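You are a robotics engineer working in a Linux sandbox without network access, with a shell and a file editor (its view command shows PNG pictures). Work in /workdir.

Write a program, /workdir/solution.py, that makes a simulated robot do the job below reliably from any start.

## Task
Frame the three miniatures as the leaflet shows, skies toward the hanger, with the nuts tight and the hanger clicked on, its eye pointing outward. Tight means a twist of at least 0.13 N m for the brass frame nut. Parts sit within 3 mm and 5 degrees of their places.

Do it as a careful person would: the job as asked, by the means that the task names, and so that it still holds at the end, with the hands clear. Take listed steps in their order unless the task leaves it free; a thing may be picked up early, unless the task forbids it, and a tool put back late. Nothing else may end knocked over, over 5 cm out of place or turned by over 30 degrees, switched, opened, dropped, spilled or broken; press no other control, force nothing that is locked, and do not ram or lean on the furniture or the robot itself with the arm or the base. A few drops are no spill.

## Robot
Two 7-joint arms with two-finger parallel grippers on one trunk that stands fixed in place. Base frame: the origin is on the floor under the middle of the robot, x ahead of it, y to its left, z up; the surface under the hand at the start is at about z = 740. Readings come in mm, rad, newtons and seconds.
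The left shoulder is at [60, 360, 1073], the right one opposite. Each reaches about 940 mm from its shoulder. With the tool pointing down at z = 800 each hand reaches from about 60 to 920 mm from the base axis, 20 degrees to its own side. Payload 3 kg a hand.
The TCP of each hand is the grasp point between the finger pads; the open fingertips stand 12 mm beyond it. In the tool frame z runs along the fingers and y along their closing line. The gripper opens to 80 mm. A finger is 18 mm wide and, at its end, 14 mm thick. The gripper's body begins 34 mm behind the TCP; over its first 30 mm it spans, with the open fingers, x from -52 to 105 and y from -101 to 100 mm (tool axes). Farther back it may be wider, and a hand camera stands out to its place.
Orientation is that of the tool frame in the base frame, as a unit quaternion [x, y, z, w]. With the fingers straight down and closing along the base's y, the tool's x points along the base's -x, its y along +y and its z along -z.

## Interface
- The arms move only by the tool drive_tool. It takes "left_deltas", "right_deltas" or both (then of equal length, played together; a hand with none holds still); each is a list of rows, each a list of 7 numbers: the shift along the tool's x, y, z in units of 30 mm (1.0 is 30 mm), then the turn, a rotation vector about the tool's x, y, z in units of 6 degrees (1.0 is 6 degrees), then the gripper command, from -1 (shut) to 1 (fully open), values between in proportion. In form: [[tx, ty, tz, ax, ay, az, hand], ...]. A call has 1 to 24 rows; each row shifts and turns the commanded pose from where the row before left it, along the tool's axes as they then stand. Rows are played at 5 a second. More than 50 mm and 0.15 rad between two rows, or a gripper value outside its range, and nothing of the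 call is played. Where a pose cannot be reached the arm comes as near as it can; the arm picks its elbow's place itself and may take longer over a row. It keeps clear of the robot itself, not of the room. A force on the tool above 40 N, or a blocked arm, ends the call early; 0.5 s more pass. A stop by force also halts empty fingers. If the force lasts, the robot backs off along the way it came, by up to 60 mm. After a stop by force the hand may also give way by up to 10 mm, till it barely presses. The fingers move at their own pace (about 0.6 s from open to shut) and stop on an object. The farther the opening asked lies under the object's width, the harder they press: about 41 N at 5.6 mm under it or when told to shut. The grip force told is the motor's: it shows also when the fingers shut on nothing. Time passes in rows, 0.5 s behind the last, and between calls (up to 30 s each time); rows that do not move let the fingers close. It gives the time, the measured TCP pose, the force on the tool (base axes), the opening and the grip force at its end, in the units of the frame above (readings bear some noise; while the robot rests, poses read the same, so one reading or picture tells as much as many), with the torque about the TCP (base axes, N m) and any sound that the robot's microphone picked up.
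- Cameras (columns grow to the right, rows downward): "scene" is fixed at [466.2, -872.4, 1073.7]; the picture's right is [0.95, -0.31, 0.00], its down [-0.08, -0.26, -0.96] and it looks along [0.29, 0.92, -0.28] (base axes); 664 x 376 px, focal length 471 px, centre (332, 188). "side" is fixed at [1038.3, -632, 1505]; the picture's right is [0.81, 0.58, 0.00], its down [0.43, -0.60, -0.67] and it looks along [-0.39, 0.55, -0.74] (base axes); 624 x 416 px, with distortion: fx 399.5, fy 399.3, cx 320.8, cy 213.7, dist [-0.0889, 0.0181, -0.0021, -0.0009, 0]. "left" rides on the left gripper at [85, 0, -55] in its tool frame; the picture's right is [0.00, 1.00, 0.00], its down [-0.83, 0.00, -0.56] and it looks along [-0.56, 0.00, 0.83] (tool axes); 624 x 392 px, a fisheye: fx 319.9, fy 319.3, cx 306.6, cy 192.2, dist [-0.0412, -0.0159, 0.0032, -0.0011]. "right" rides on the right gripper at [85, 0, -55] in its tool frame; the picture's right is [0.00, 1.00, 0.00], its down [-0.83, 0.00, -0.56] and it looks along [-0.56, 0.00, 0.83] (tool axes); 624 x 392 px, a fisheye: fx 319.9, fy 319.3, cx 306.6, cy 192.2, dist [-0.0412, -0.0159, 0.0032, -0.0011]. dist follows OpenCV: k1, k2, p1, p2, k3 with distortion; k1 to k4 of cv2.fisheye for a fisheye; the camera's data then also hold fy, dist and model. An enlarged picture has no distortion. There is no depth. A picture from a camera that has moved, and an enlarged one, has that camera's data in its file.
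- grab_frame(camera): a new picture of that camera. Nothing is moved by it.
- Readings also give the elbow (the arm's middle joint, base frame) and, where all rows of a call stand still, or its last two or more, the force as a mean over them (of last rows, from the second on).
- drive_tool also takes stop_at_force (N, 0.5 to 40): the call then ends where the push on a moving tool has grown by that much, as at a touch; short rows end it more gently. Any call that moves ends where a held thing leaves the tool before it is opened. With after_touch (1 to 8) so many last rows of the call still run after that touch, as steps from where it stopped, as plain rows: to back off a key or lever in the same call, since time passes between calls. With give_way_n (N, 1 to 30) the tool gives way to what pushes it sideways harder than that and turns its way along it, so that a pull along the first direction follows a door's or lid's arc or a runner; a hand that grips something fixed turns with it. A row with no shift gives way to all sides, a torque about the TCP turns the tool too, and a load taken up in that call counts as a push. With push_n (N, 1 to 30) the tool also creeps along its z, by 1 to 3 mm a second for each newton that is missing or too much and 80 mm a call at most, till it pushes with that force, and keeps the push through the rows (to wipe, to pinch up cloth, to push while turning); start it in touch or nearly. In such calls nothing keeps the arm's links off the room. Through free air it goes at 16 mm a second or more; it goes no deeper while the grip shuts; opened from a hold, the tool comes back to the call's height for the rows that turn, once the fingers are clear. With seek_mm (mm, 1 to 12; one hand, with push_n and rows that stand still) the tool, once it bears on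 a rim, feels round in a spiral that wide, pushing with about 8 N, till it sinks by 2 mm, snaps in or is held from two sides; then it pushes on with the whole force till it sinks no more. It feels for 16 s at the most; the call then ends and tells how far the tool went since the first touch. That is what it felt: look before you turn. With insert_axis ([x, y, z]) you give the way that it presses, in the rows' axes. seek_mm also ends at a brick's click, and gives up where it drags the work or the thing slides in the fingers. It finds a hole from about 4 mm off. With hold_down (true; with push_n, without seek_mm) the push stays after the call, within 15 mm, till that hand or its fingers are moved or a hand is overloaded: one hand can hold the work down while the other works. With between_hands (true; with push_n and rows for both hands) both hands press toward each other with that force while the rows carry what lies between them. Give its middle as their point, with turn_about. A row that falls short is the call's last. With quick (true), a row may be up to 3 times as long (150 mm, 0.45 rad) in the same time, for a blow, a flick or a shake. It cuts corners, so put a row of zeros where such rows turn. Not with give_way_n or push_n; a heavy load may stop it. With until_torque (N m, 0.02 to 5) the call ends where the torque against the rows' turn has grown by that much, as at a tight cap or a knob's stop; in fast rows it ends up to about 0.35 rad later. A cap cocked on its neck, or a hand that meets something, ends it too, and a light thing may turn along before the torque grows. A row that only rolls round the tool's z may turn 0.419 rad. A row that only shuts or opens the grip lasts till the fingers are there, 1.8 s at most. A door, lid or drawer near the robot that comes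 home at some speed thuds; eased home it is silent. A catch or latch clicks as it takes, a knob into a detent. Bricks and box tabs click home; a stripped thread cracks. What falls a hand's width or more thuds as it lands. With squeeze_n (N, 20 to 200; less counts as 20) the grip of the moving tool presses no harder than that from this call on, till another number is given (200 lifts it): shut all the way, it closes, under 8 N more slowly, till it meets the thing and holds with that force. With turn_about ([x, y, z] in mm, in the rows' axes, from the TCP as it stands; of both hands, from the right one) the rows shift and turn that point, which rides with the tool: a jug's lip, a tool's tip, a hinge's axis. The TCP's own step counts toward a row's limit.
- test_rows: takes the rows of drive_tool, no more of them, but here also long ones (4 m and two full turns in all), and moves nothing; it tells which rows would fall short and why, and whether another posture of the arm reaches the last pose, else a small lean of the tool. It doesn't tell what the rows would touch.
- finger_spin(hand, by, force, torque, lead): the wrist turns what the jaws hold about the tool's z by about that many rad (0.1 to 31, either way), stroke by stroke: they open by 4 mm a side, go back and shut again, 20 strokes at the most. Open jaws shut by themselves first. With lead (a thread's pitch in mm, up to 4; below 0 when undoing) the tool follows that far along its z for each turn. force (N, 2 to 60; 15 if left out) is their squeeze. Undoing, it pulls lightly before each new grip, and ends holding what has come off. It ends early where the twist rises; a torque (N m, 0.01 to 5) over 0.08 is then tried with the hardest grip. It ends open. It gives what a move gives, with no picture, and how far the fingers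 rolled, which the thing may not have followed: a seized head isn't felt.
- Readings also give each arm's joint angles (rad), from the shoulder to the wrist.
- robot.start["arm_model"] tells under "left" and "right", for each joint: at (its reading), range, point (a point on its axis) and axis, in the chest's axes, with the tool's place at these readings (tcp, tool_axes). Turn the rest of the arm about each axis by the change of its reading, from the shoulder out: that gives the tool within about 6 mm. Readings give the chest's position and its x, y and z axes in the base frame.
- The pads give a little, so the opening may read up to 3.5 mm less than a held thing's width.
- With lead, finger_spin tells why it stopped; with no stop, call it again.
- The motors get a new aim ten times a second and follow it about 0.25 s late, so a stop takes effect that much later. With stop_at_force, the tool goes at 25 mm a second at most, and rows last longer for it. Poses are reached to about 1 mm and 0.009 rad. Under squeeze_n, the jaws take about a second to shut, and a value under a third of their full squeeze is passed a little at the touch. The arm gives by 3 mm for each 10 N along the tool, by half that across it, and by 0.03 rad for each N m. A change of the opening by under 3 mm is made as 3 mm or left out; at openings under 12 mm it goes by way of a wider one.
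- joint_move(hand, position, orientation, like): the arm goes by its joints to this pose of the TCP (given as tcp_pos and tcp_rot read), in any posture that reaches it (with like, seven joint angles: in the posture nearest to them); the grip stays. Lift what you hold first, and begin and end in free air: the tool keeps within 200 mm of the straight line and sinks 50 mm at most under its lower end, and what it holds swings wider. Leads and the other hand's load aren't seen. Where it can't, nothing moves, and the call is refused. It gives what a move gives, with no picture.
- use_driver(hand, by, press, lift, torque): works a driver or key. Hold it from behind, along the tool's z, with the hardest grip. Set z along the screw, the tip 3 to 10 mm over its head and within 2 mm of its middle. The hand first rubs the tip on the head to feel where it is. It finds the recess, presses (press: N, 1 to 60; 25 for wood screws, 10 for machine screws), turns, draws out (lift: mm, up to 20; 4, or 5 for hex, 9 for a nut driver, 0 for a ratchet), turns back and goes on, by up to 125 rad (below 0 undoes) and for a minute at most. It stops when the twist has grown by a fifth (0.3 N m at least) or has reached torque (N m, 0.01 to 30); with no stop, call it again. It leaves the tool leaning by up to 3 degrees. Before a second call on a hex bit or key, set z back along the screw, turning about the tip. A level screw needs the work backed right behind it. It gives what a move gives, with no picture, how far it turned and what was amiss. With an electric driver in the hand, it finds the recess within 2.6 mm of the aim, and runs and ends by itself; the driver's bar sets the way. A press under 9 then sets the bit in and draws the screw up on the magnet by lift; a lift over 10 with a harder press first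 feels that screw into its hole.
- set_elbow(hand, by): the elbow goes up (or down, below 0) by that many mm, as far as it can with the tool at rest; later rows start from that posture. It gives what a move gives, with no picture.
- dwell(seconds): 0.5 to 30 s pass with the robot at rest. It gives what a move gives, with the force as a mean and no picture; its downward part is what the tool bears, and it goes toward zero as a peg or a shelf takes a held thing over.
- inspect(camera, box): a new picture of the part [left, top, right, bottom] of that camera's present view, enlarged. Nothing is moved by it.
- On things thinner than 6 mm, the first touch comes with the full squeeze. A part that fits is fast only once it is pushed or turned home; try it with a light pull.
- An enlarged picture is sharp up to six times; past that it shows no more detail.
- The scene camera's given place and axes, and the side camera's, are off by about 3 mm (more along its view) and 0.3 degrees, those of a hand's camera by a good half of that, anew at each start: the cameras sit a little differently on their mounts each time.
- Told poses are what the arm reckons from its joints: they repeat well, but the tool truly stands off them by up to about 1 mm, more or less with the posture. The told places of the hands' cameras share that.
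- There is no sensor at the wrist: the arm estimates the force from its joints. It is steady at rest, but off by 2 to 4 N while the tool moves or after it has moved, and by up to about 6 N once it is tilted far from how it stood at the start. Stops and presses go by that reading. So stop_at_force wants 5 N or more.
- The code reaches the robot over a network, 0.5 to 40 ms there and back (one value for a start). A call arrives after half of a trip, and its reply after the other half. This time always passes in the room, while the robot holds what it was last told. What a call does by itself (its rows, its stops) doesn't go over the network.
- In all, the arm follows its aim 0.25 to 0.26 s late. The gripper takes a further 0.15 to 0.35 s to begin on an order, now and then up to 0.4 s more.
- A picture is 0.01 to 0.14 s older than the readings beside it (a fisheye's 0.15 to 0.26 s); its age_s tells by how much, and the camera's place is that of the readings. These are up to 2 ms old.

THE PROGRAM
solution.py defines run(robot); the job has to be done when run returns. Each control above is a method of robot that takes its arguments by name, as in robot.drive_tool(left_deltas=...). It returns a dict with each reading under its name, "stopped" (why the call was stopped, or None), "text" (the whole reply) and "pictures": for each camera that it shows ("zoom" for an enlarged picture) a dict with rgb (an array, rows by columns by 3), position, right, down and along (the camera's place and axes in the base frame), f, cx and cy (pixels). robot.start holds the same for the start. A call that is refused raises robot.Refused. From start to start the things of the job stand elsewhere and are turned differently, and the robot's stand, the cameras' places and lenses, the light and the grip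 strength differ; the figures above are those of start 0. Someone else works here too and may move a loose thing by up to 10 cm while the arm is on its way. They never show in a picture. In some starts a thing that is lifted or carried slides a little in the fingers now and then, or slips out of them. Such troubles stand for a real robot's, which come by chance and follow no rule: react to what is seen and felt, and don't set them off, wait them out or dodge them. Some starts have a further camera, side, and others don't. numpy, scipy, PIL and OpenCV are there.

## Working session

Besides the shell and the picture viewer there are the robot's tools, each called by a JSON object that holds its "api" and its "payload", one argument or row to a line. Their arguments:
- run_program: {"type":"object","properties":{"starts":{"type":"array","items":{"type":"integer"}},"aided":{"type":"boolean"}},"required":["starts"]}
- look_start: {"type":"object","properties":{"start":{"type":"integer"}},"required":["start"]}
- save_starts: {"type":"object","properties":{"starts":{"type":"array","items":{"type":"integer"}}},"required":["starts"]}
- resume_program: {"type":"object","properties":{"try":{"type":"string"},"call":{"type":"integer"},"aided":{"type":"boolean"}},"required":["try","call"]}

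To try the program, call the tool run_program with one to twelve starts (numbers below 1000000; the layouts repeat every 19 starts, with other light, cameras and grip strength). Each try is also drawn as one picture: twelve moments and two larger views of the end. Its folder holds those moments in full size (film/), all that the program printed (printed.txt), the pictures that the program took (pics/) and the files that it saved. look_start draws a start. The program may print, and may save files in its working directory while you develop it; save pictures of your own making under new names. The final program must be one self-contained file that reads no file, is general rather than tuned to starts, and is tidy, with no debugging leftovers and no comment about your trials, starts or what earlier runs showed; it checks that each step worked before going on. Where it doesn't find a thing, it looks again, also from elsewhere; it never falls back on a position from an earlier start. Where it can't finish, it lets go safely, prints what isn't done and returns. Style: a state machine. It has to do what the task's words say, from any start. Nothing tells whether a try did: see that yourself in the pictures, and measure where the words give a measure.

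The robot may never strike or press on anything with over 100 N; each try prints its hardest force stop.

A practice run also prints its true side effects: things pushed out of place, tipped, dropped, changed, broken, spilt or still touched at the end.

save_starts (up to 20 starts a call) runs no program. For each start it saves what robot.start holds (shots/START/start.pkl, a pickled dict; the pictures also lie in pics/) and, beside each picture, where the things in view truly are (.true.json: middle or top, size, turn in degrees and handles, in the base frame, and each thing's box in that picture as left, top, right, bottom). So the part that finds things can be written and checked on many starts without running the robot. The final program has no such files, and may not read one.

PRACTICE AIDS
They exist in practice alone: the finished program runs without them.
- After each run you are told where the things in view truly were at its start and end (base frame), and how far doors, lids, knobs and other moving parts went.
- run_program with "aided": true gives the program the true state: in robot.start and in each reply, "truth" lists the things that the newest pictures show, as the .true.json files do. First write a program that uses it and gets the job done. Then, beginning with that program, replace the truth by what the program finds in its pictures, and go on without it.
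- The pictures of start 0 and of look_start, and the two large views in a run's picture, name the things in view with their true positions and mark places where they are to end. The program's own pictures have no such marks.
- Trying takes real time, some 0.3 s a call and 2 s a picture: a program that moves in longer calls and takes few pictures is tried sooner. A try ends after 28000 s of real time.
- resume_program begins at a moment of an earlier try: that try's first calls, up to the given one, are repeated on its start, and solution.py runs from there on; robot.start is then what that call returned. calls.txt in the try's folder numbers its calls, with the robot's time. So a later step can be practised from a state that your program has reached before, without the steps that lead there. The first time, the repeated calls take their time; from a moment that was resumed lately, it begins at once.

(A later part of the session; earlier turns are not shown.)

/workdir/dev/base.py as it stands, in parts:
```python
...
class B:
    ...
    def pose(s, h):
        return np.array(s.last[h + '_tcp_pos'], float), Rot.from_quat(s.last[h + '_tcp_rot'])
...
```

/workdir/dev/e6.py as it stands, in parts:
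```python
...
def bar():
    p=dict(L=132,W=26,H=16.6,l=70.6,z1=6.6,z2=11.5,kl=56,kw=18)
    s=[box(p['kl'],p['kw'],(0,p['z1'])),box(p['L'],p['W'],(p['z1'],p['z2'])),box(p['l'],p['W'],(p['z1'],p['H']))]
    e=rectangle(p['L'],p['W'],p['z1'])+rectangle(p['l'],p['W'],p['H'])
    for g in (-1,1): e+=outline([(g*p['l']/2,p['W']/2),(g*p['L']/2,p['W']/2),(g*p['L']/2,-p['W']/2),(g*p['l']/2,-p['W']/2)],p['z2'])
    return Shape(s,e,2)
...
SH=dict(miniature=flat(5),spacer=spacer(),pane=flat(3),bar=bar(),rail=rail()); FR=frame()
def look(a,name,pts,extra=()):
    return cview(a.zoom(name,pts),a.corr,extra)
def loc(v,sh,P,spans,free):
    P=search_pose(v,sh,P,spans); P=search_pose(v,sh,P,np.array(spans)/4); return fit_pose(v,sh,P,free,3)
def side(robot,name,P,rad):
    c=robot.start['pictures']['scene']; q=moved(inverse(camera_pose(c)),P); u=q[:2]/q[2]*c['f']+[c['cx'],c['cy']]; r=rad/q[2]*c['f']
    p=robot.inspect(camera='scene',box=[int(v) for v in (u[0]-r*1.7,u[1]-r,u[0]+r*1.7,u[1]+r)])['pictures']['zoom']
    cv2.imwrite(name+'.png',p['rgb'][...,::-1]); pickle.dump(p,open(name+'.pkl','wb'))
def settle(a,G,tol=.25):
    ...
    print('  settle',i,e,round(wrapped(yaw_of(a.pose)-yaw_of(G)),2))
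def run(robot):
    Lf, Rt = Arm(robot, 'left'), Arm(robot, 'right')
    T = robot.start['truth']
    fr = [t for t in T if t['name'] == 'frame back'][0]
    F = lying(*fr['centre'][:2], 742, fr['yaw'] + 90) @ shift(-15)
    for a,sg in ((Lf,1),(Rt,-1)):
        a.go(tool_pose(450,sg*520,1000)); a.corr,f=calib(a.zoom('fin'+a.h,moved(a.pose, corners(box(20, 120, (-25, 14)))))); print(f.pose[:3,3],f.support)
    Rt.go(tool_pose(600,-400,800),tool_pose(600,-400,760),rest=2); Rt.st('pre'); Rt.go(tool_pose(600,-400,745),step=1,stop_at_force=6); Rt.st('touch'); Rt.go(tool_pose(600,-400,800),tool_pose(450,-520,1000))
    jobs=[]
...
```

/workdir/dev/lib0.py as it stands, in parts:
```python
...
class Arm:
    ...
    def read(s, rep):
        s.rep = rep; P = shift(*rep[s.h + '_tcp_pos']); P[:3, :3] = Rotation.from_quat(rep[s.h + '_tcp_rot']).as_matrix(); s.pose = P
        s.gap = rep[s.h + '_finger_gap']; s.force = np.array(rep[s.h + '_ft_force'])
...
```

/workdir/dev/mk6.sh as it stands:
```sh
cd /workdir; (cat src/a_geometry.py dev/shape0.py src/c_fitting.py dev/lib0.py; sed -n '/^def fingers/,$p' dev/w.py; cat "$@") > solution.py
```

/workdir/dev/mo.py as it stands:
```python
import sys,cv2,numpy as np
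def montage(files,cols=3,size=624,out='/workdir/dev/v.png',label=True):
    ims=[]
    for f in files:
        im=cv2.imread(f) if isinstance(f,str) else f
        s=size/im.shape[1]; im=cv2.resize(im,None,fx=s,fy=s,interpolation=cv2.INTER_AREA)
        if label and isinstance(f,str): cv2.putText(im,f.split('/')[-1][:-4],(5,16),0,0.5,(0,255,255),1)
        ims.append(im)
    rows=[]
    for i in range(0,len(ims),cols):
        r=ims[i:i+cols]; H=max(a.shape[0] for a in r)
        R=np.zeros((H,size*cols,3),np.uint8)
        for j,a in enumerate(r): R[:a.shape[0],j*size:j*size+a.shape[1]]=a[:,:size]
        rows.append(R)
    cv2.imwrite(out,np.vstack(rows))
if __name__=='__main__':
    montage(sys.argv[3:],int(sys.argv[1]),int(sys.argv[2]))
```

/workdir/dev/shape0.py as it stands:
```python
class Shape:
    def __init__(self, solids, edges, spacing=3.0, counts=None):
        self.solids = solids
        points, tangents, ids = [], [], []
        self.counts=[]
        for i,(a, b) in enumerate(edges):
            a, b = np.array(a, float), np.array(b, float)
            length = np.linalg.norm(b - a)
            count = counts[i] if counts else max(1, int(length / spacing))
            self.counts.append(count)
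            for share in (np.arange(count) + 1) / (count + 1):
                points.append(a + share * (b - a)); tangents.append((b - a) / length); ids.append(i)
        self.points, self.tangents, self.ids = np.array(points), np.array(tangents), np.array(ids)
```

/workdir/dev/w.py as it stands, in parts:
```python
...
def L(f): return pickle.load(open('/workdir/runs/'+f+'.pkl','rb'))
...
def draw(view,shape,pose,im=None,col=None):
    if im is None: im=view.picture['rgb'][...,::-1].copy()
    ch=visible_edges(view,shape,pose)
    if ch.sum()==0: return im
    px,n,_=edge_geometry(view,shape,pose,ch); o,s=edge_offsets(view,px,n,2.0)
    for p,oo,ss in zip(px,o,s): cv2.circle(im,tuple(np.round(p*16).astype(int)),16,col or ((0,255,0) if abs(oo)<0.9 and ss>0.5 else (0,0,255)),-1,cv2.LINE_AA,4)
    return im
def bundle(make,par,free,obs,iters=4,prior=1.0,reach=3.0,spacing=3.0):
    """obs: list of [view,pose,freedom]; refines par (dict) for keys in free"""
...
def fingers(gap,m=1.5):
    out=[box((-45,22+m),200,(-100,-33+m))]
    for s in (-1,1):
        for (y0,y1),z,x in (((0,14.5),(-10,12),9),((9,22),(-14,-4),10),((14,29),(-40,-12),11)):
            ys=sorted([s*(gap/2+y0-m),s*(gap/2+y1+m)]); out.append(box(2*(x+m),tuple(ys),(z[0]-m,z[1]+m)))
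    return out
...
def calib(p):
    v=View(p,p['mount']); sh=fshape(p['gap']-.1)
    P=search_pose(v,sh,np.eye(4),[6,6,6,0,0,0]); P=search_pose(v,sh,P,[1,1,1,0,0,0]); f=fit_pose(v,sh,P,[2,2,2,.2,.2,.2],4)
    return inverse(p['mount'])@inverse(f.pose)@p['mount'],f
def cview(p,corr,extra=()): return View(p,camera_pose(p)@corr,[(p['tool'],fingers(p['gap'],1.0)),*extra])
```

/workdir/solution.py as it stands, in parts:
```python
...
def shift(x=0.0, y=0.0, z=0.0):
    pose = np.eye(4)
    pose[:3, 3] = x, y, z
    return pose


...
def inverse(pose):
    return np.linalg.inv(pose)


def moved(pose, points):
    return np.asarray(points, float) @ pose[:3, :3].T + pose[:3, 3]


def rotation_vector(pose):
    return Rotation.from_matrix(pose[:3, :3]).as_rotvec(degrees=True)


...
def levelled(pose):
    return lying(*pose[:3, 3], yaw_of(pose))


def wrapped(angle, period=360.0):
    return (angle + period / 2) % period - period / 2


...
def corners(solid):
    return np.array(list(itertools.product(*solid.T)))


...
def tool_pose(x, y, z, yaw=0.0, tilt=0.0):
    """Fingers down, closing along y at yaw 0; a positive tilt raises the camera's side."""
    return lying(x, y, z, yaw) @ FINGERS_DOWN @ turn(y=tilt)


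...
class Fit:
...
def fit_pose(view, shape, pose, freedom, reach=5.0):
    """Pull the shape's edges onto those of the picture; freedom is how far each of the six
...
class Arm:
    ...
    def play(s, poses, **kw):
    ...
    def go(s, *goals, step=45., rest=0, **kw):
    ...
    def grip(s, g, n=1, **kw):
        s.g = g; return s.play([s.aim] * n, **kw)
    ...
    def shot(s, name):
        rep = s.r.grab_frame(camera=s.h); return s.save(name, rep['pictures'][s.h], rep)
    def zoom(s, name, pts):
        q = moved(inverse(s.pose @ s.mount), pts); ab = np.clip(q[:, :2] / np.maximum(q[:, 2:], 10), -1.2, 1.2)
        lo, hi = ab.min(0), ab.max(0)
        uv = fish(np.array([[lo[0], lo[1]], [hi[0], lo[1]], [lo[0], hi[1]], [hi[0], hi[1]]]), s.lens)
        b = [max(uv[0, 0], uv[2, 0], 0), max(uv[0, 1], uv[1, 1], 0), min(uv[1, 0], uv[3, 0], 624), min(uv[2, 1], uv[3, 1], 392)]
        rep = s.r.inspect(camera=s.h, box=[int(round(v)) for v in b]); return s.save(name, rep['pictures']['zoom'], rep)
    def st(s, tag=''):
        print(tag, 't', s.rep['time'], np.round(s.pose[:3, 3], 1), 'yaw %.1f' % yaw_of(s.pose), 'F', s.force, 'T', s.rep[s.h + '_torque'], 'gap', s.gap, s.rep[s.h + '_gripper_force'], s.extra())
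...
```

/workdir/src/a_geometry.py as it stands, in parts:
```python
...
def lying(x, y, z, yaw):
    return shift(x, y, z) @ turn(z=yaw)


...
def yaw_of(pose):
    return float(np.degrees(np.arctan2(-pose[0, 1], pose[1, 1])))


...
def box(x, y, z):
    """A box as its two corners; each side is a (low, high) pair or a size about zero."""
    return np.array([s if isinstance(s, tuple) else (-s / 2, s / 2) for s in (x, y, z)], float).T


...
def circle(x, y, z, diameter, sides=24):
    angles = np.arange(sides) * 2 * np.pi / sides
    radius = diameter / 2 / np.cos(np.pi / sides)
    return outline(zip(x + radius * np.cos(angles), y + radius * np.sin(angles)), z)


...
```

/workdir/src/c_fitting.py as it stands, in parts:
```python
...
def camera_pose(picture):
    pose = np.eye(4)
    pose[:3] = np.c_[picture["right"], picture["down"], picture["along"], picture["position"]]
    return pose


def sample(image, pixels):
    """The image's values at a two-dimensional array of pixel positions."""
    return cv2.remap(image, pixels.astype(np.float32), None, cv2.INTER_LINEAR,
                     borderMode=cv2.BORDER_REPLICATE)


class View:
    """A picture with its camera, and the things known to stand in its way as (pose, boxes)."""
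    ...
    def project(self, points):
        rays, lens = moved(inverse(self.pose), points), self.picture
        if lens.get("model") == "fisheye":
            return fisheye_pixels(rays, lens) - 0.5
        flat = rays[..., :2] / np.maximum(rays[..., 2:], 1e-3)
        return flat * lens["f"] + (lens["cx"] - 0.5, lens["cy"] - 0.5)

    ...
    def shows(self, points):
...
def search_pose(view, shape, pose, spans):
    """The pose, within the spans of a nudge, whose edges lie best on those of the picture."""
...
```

```bash
cd /workdir
cat > dev/t.py <<'E'
exec(open('/workdir/dev/w.py').read())
ims=[]
for n in ('nut0','hanger0','hanger90','peg90','stud90'):
    ims.append(L(f'007_start53/{n}')['rgb'][...,::-1])
ims.append(L(f'007_start53/9a')['rgb'][...,::-1])
for n in ('sidenut','sidehanger','sidepeg'): ims.append(cv2.imread(f'runs/007_start53/{n}.png'))
montage(ims,3,520)
import json
print([ (t['name'],t['size']) for t in L('007_start53/9a')['truth'] if 'size' in t]); print(L('007_start53/9a')['truth'][0])
E
python3 dev/t.py
```

```text
[('frame back', [274.0, 162.0, 42.0]), ('pink dawn miniature', [56.0, 80.0, 5.0]), ('cream spacer', [56.0, 80.0, 4.0]), ('clear pane', [56.0, 80.0, 3.0]), ('blue noon miniature', [56.0, 80.0, 5.0]), ('cream spacer', [56.0, 80.0, 4.0]), ('clear pane', [56.0, 80.0, 3.0]), ('orange dusk miniature', [56.0, 80.0, 5.0]), ('cream spacer', [56.0, 80.0, 4.0]), ('clear pane', [56.0, 80.0, 3.0]), ('short frame bar', [26.0, 132.0, 17.0]), ('short frame bar', [26.0, 132.0, 17.0]), ('short frame bar', [26.0, 132.0, 17.0]), ('short frame bar', [26.0, 132.0, 17.0]), ('long frame rail', [274.0, 30.0, 10.0]), ('long frame rail', [274.0, 30.0, 10.0])]
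{'name': 'frame back', 'centre': [678.0, -6.0, 763.0], 'size': [274.0, 162.0, 42.0], 'yaw': -90.0, 'tilt': 0, 'foot_top_z': [742.0, 784.0]}
```

View /workdir/dev/v.png

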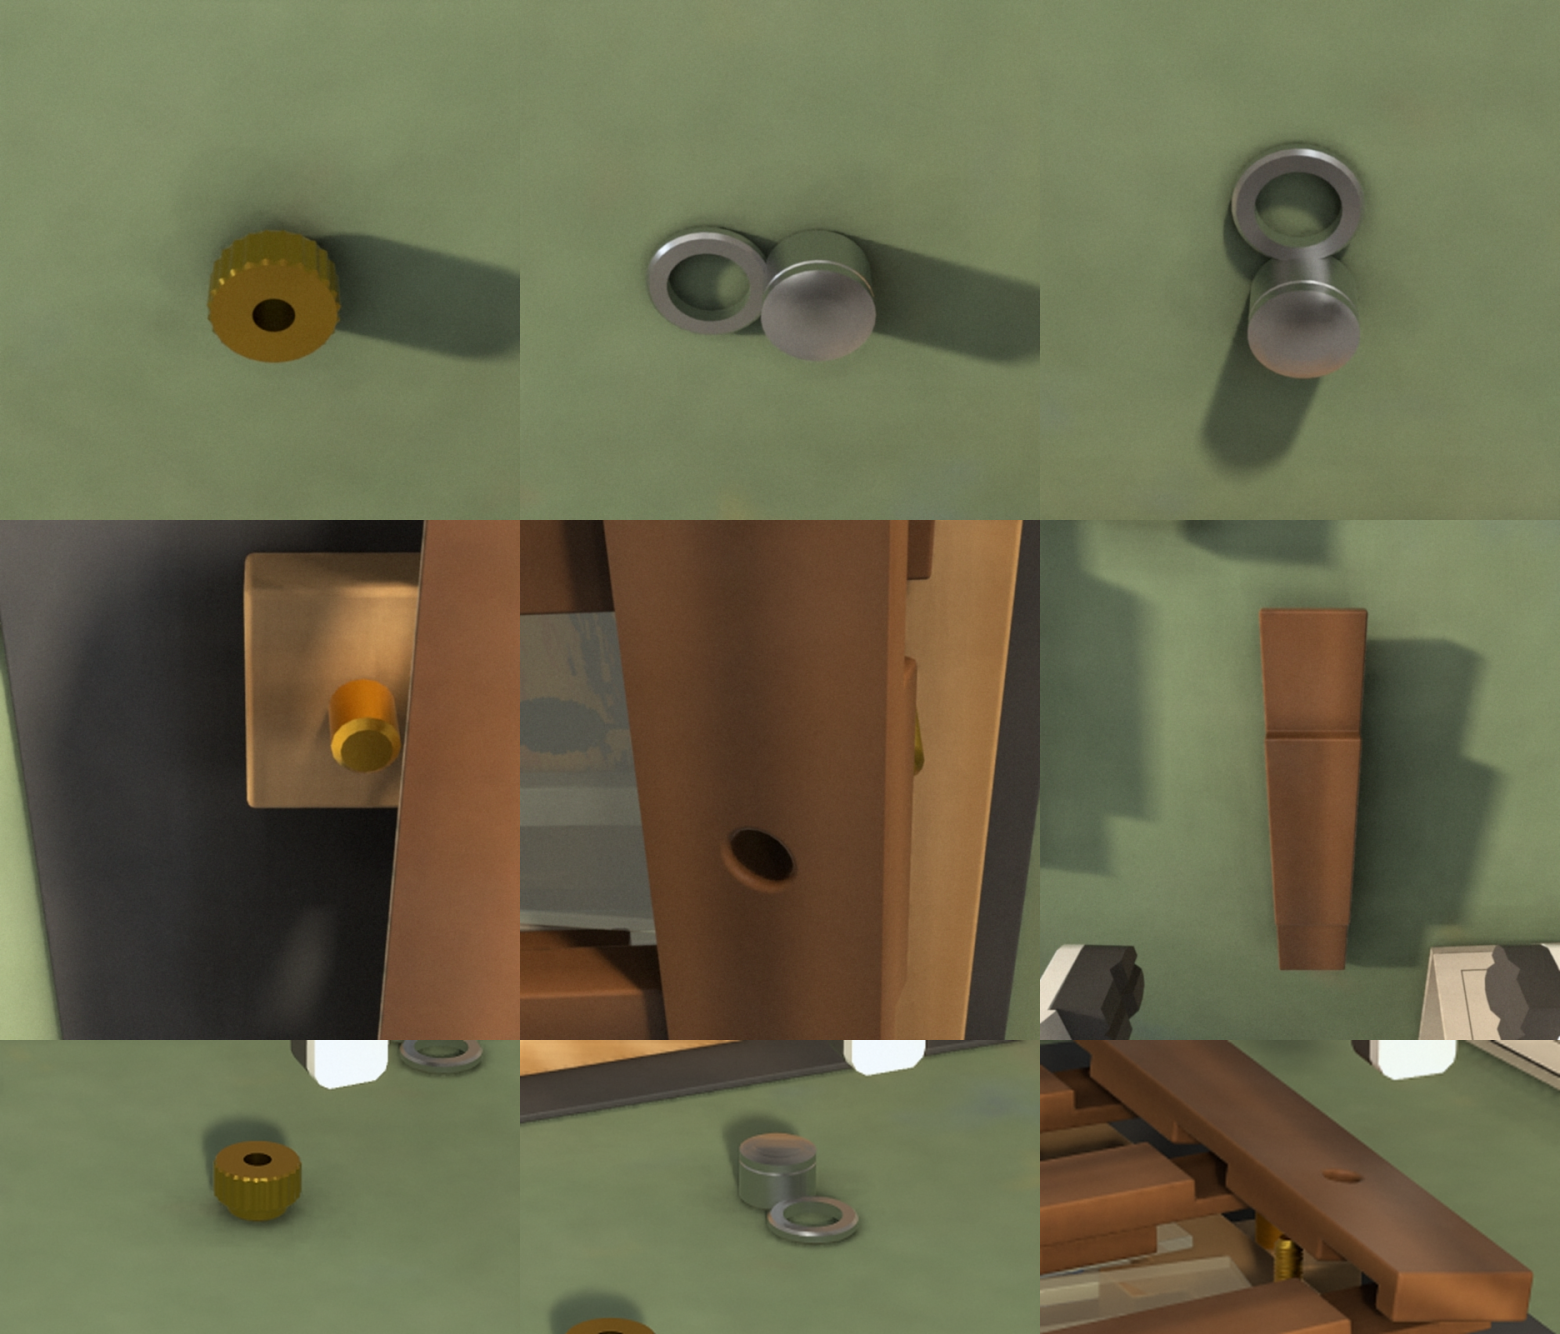

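```bash
cd /workdir; cat > dev/t.py <<'E'
exec(open('/workdir/dev/w.py').read())
C=pickle.load(open('dev/corr.pkl','rb')); print(list(C)[:3])
def mosaic(s,z=750,pitch=1.5):
    xs=np.arange(1050,250,-pitch); ys=np.arange(750,-600,-pitch)
    G=np.stack([*np.meshgrid(xs,ys,indexing='ij'),np.full((len(xs),len(ys)),z)],-1).reshape(-1,3)
    best=np.zeros(len(G)); out=np.zeros((len(G),3))
    for h in ('left','right'):
        for i in range(4):
            p=L(f'006_start{s}/sv_{h}{i}'); v=View(p,camera_pose(p)@C[s,h],[(p['tool'],fingers(p['gap']))])
            ok=v.shows(G); r=G-v.eye; w=ok*(-r[:,2]/np.linalg.norm(r,axis=1))
            col=sample(p['rgb'],v.project(G).reshape(len(xs),len(ys),2)).reshape(-1,3)
            m=w>best; out[m]=col[m]; best[m]=w[m]
    return out.reshape(len(xs),len(ys),3).astype(np.uint8)[...,::-1].copy()
montage([mosaic(s) for s in (15,1,11,2)],2,900)
E
python3 dev/t.py
```

```text
[(0, 'left'), (0, 'right'), (1, 'left')]
```

View /workdir/dev/v.png

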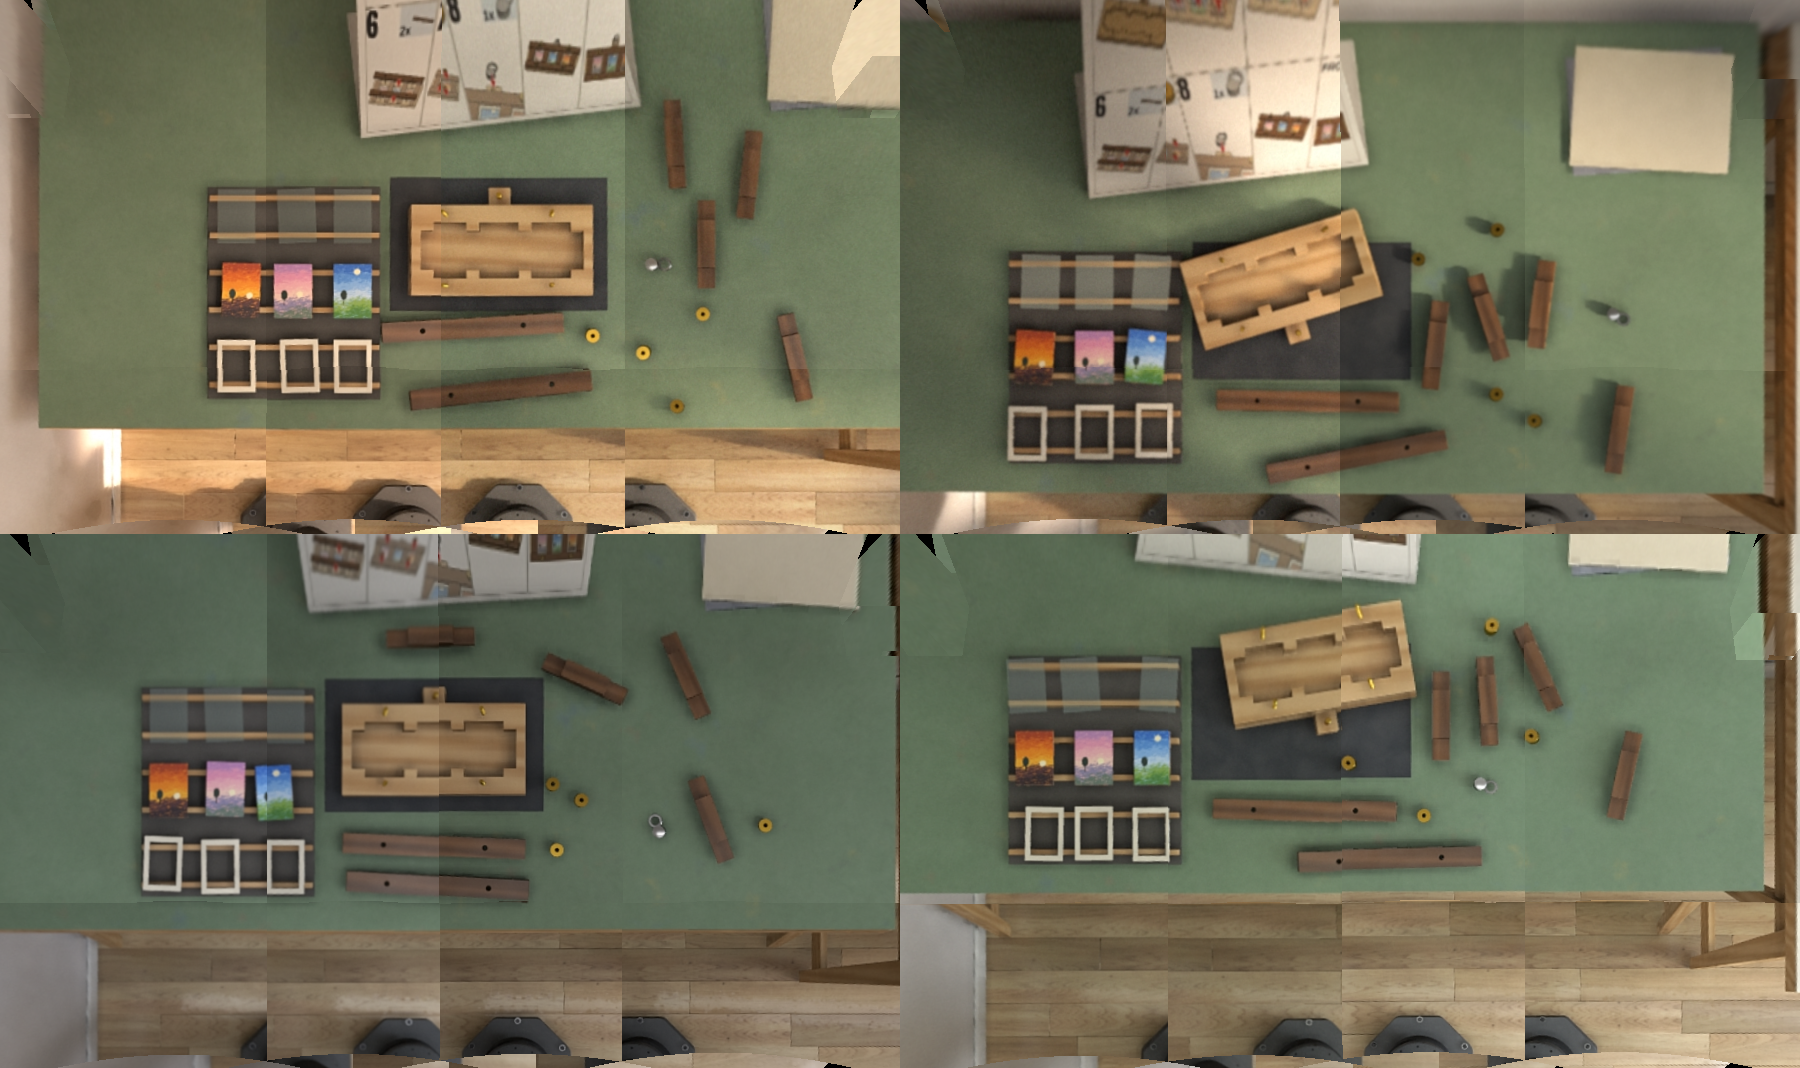

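```bash
cd /workdir; cat > dev/t.py <<'E'
exec(open('/workdir/dev/w.py').read())
def cyl(x,y,d,z):
    return [box((x-d/2*c,x+d/2*c),(y-d/2*s,y+d/2*s),z) for c,s in ((.97,.24),(.87,.49),(.7,.7),(.49,.87),(.24,.97))]
def nut(p): return cyl(0,0,p['D'],(p['z0'],p['H']-.5)), circle(0,0,p['H'],p['d'],48)+circle(0,0,p['H'],p['h'],24)+circle(0,0,p['z0'],p['D'],48)
def hang(p): return cyl(0,0,p['d'],(0,p['H'])), circle(0,0,p['H'],p['d'],48)+circle(p['c'],0,p['zr'],p['o'],48)+circle(p['c'],0,p['zr'],p['i'],36)
ims=[]
for name,make,par,free,P0 in (('nut',nut,dict(D=20.5,d=19.5,h=6.6,H=14,z0=4),['D','d','h','z0'],lying(581,-303,740,0)),('hanger',hang,dict(d=18,H=12,c=18,o=20,i=14,zr=3),['d','c','o','i','zr'],lying(655,-230,740,-90))):
    obs=[]
    for s in (15,34,53,72):
        corr,_=calib(L(f'007_start{s}/finright'))
        for y in (0,90,180):
            v=cview(L(f'007_start{s}/{name}{y}'),corr); sh=Shape(*make(par),spacing=1)
            P=search_pose(v,sh,P0,[5,5,0,0,0,10*(name!='nut')]); P=search_pose(v,sh,P,[1,1,0,0,0,2*(name!='nut')]); obs.append([v,P,[2,2,0,0,0,3*(name!='nut')]])
    sh=bundle(make,par,free,obs,iters=5,reach=5,spacing=1)
    print(np.array([[*o[3].pose[:2,3],yaw_of(o[3].pose),o[3].support] for o in obs]).reshape(4,-1))
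    ims+=[draw(o[0],sh,o[3].pose)[150:500,130:480] for o in obs[:4]]
montage(ims,4,400)
E
python3 dev/t.py
```

```text
{'D': 19.71, 'd': 19.35, 'h': 6.51, 'z0': 3.12}
support 0.81 0.69
[[ 579.02 -303.31    0.      0.84  579.78 -305.01    0.      0.79  581.4  -304.06    0.      0.86]
 [ 579.16 -303.22   -0.      0.85  581.35 -303.93    0.      0.83  581.29 -301.9    -0.      0.85]
 [ 579.25 -303.26   -0.      0.7   582.2  -303.4    -0.      0.69  582.04 -301.12   -0.      0.78]
 [ 578.23 -303.39    0.      0.85  581.59 -305.06    0.      0.89  583.09 -301.5     0.      0.83]]
{'d': 17.89, 'c': 17.89, 'o': 19.36, 'i': 13.7, 'zr': 3.3}
support 0.82 0.4
[[ 654.41 -226.16  -87.64    0.99  654.74 -227.02  -87.13    0.99  655.45 -226.6   -86.69    1.  ]
 [ 654.89 -225.94  -87.71    0.99  656.16 -225.78  -87.26    0.98  657.1  -224.01  -82.14    0.4 ]
 [ 654.92 -225.95  -87.78    0.87  656.63 -225.36  -87.17    0.77  659.5  -224.33  -87.26    0.4 ]
 [ 654.16 -226.03  -87.74    1.    656.72 -226.78  -87.33    0.98  659.15 -223.96  -83.12    0.46]]
```

View /workdir/dev/v.png

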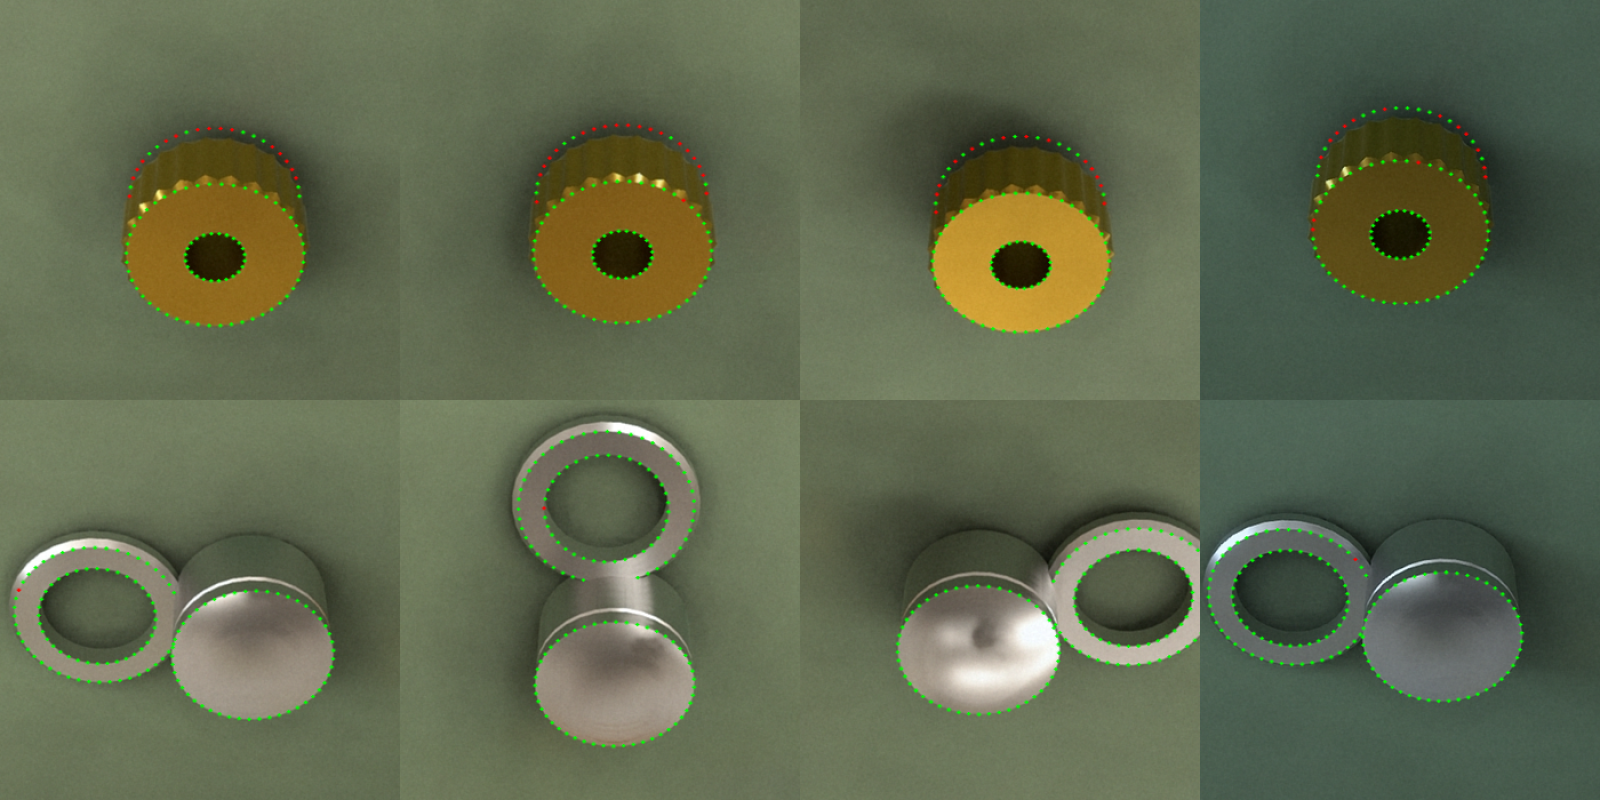

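```bash
cd /workdir; python3 - <<'E'
s=open('dev/e6.py').read()
head=s[:s.index('def run(robot)')]
head=head.replace("p=dict(L=132,W=26,H=16.6,l=70.6,z1=6.6,z2=11.5,kl=56,kw=18)","p=dict(L=132,W=26,H=17,l=70.6,z1=7,z2=12,kl=56,kw=18)").replace("T=20.4","T=22").replace("8.2","10")
body='''
def cyl(x,y,d,z):
    return [box((x-d/2*c,x+d/2*c),(y-d/2*s,y+d/2*s),z) for c,s in ((.97,.24),(.87,.49),(.7,.7),(.49,.87),(.24,.97))]
SH['nut']=Shape(cyl(0,0,20,(3,11.5)), circle(0,0,12,19.6,48)+circle(0,0,12,6.6,24),1)
SH['hanger']=Shape(cyl(0,0,18,(0,12)), circle(0,0,12,18,48)+circle(18,0,3.3,19.4,48)+circle(18,0,3.3,13.7,36),1)
def loc2(v,sh,P,spans,free):
    a=fit_pose(v,sh,P,free,4); b=loc(v,sh,P,spans,free)
    return a if a.support>b.support-.03 else b
def run(robot):
    Lf, Rt = Arm(robot, 'left'), Arm(robot, 'right')
    T = robot.start['truth']
    fr = [t for t in T if t['name'] == 'frame back'][0]
    F = lying(*fr['centre'][:2], 742, fr['yaw'] + 90) @ shift(-15)
    for a,sg in ((Lf,1),(Rt,-1)):
        a.go(tool_pose(450,sg*520,1000)); a.corr,f=calib(a.zoom('fin'+a.h,moved(a.pose, corners(box(20, 120, (-25, 14))))))
    jobs=[]
    for nm,y in (('blue noon miniature',0),('pink dawn miniature',76),('orange dusk miniature',-76)): jobs.append((Lf,[t for t in T if t['name']==nm][0],shift(0,y,10),11.6,56))
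    for nm,z,tz in (('cream spacer',15,11.6),('clear pane',19,11.6)):
        for t,y in zip([t for t in T if t['name']==nm],(76,0,-76)): jobs.append((Lf,t,shift(0,y,z),tz,56))
    for t,y in zip([t for t in T if t['name'].endswith('bar')],(114,38,-38,-114)): jobs.append((Rt,t,shift(0,y,15),20.5,26))
    for t,x in zip(sorted([t for t in T if t['name'].endswith('rail')],key=lambda t:t['centre'][0]),(51,-51)): jobs.append((Rt,t,lying(x,0,22,90),13.5,30))
    for (x,y),(u,w) in zip(((546,-140),(520,-214),(579,-304),(441,-265)),((51,76),(-51,-76),(-51,76),(51,-76))): jobs.append((Rt,dict(name='nut',centre=[x,y],yaw=-90,foot_top_z=[740]),shift(u,w,42),15,20))
    jobs.append((Rt,dict(name='hanger',centre=[655,-226],yaw=-177.5,foot_top_z=[740]),shift(81,0,10),16,18))
    placed=[]
    for k,(a,t,seat,tz,w) in enumerate(jobs):
        nm=t['name'].split()[-1]; sh=SH[nm]; print('==',k,nm); small=nm in('nut','hanger')
        yaw=wrapped(t['yaw']+90,180)+(90 if nm=='rail' else 0)
        P=lying(*t['centre'][:2],t['foot_top_z'][0],yaw); G=tool_pose(0,0,tz)
        a.g=80.; a.go(shift(z=110)@P@G,shift(z=110 if nm=='rail' else 30 if small else 55)@P@G,rest=2)
        v=look(a,f'{k}a',moved(P,corners(np.array([sh.points.min(0)-15,sh.points.max(0)+15]))))
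        if not small:
            tt=min([x for x in v.picture['truth'] if x['name']==t['name']],key=lambda x:np.hypot(*np.subtract(x['centre'],t['centre'])[:2]))
            if tt['centre']!=t['centre']:
                print('MOVED',t,tt); t=tt; P=lying(*t['centre'][:2],t['foot_top_z'][0],wrapped(t['yaw']+90,180)+(90 if nm=='rail' else 0)); a.go(shift(z=80)@P@G,rest=2); v=look(a,f'{k}a',moved(P,corners(np.array([sh.points.min(0)-15,sh.points.max(0)+15]))))
        f=loc2(v,sh,P,[6,6,0,0,0,3*(nm!='nut')] if small else [3,3,2,0,0,1.5],[3,3,.5,.2,.2,2*(nm!='nut')]); print(' part',(inverse(P)@f.pose)[:3,3],f.support); P=levelled(f.pose)
        a.g=w+7; a.go(shift(z=20)@P@G,rest=3); a.go(P@G,step=5,rest=1,stop_at_force=8)
        a.grip(0,2,squeeze_n=200); a.st(' shut'); H=inverse(a.pose)@P; H[1,3]=0
        a.go(shift(z=8)@a.aim,shift(z=70)@a.aim,step=20)
        a.go(shift(z=45)@F@seat@G,step=35,rest=2)
        if nm=='rail':
            a.shot(f'{k}bf'); A=a.aim; a.go(shift(-seat[0,3])@A,rest=2); v=cview(a.shot(f'{k}sf'),a.corr); a.zoom(f'{k}s',moved(F,corners(box(130,200,(20,40)))))
        elif small:
            a.shot(f'{k}bf'); a.go(shift(z=12 if nm=='nut' else 24)@F@seat@G,rest=2); v=look(a,f'{k}b',np.r_[moved(a.pose@H,corners(box(40,40,(0,15)))),moved(F@seat,corners(box(30,30,(-10,10))))])
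        else:
            a.shot(f'{k}bf'); v=look(a,f'{k}b',np.r_[moved(a.pose@H,corners(box(100,70,(0,5)))),moved(F@seat,corners(box(150,150,(0,5))))])
        h=loc2(v,sh,a.pose@H,[2,1,2,0,2,1*(nm!='nut')],[1,.5,.7,.3,1,.3]); D=inverse(a.pose@H)@h.pose; print(' held',D[:3,3],rotation_vector(D),round(h.support,2),h.spread)
        v.blockers+=[(h.pose,[s+[[-1],[1]] for s in sh.solids])]+[(F@s,[b+[[-.5],[.5]] for b in q.solids]) for s,q in placed]
        if small:
            f=Fit(F,0,0)
            tp=Shape([],circle(0,0,0,4.6,24),.5) if nm=='nut' else Shape([],circle(0,0,0,5.8,24)+circle(0,0,-1,8,24),.5)
            Q=F@seat@shift(z=0 if nm=='nut' else 10); g=loc(v,tp,Q,[2.5,2.5,0,0,0,0],[2,2,.1,0,0,0]); print(' tip',(inverse(Q)@g.pose)[:3,3],g.support)
            f=Fit(g.pose@inverse(Q)@F,0,0)
        else:
            f=loc2(v,FR,F,[4,4,2,0,0,1.5],[3,3,2,.3,.3,1]); D=inverse(F)@f.pose; print(' frame',D[:3,3],rotation_vector(D),round(f.support,2),f.spread)
            if f.support>.6: F=lying(*f.pose[:2,3],742,yaw_of(f.pose))
        H=inverse(a.pose)@h.pose; goal=f.pose@seat@inverse(H)
        up={'miniature':15,'spacer':10,'pane':6,'bar':10,'rail':24,'nut':4,'hanger':14}[nm]
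        if nm=='rail': a.go(A)
        for dx in (0,.9,-.9):
            settle(a,shift(z=up)@goal@shift(dx))
            if dx==0: v=look(a,f'{k}c',np.r_[moved(a.pose@H,corners(box(40,40,(0,15)))),moved(F@seat,corners(box(30,30,(-10,10))))] if small else np.r_[moved(a.pose@H,corners(box(100,70,(0,5)))),moved(F@seat,corners(box(140,140,(0,5))))])
            a.go(shift(z=-up-(8 if nm=='nut' else 1.5))@a.aim,step=1.2,stop_at_force=5); a.st(' lowered'); print('  above goal',a.pose[:3,3]-goal[:3,3])
            if a.pose[2,3]-goal[2,3]<2.2 or small: break
        if nm=='nut':
            side(robot,f'side{k}',a.pose[:3,3]-[0,0,12],25)
            for i in range(4):
                a.read(robot.finger_spin(hand=a.h,by=31,lead=1.0 if k<17 else 2.0,torque=0.16 if k%2 else .2)); a.aim=a.pose.copy(); a.g=a.gap; a.st(' spin'); side(robot,f'side{k}_{i}',a.pose[:3,3]-[0,0,12],25)
                if a.rep['stopped']: break
        if nm=='hanger':
            side(robot,f'side{k}',a.pose[:3,3]-[0,0,12],25)
            for n in (12,25):
                a.play([a.aim]*5,push_n=n); a.aim=a.pose.copy(); a.st(' push'); print('  above goal',a.pose[:3,3]-goal[:3,3])
            side(robot,f'side{k}_0',a.pose[:3,3]-[0,0,12],25)
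        a.grip(w+6,2); a.go(shift(z=5)@a.aim,shift(z=15)@a.aim,shift(z=70)@a.aim,rest=2)
        v=look(a,f'{k}d',moved(F@seat,corners(box(60,60,(0,5)) if small else box(150,150,(0,5)))))
        print('  true',[(x['name'][-6:],x['centre'],x['foot_top_z']) for x in v.picture['truth'] if x['name']=='frame back' or x['name']==t['name'] and np.hypot(*(x['centre']-a.pose[:3,3])[:2])<30])
        if nm in('bar','rail'): placed.append((seat,sh))
        if k==8: a.go(shift(z=50)@a.aim,tool_pose(450,520,1000))
    a.g=80.; a.go(F@tool_pose(-20,0,180),rest=2); a.shot('endf'); a.go(tool_pose(450,-520,1000))
'''
open('dev/e7.py','w').write(head+body)
E
sh dev/mk6.sh dev/e7.py; python3 -c "import ast;ast.parse(open('/workdir/solution.py').read())"
```

```text
(no output)
```

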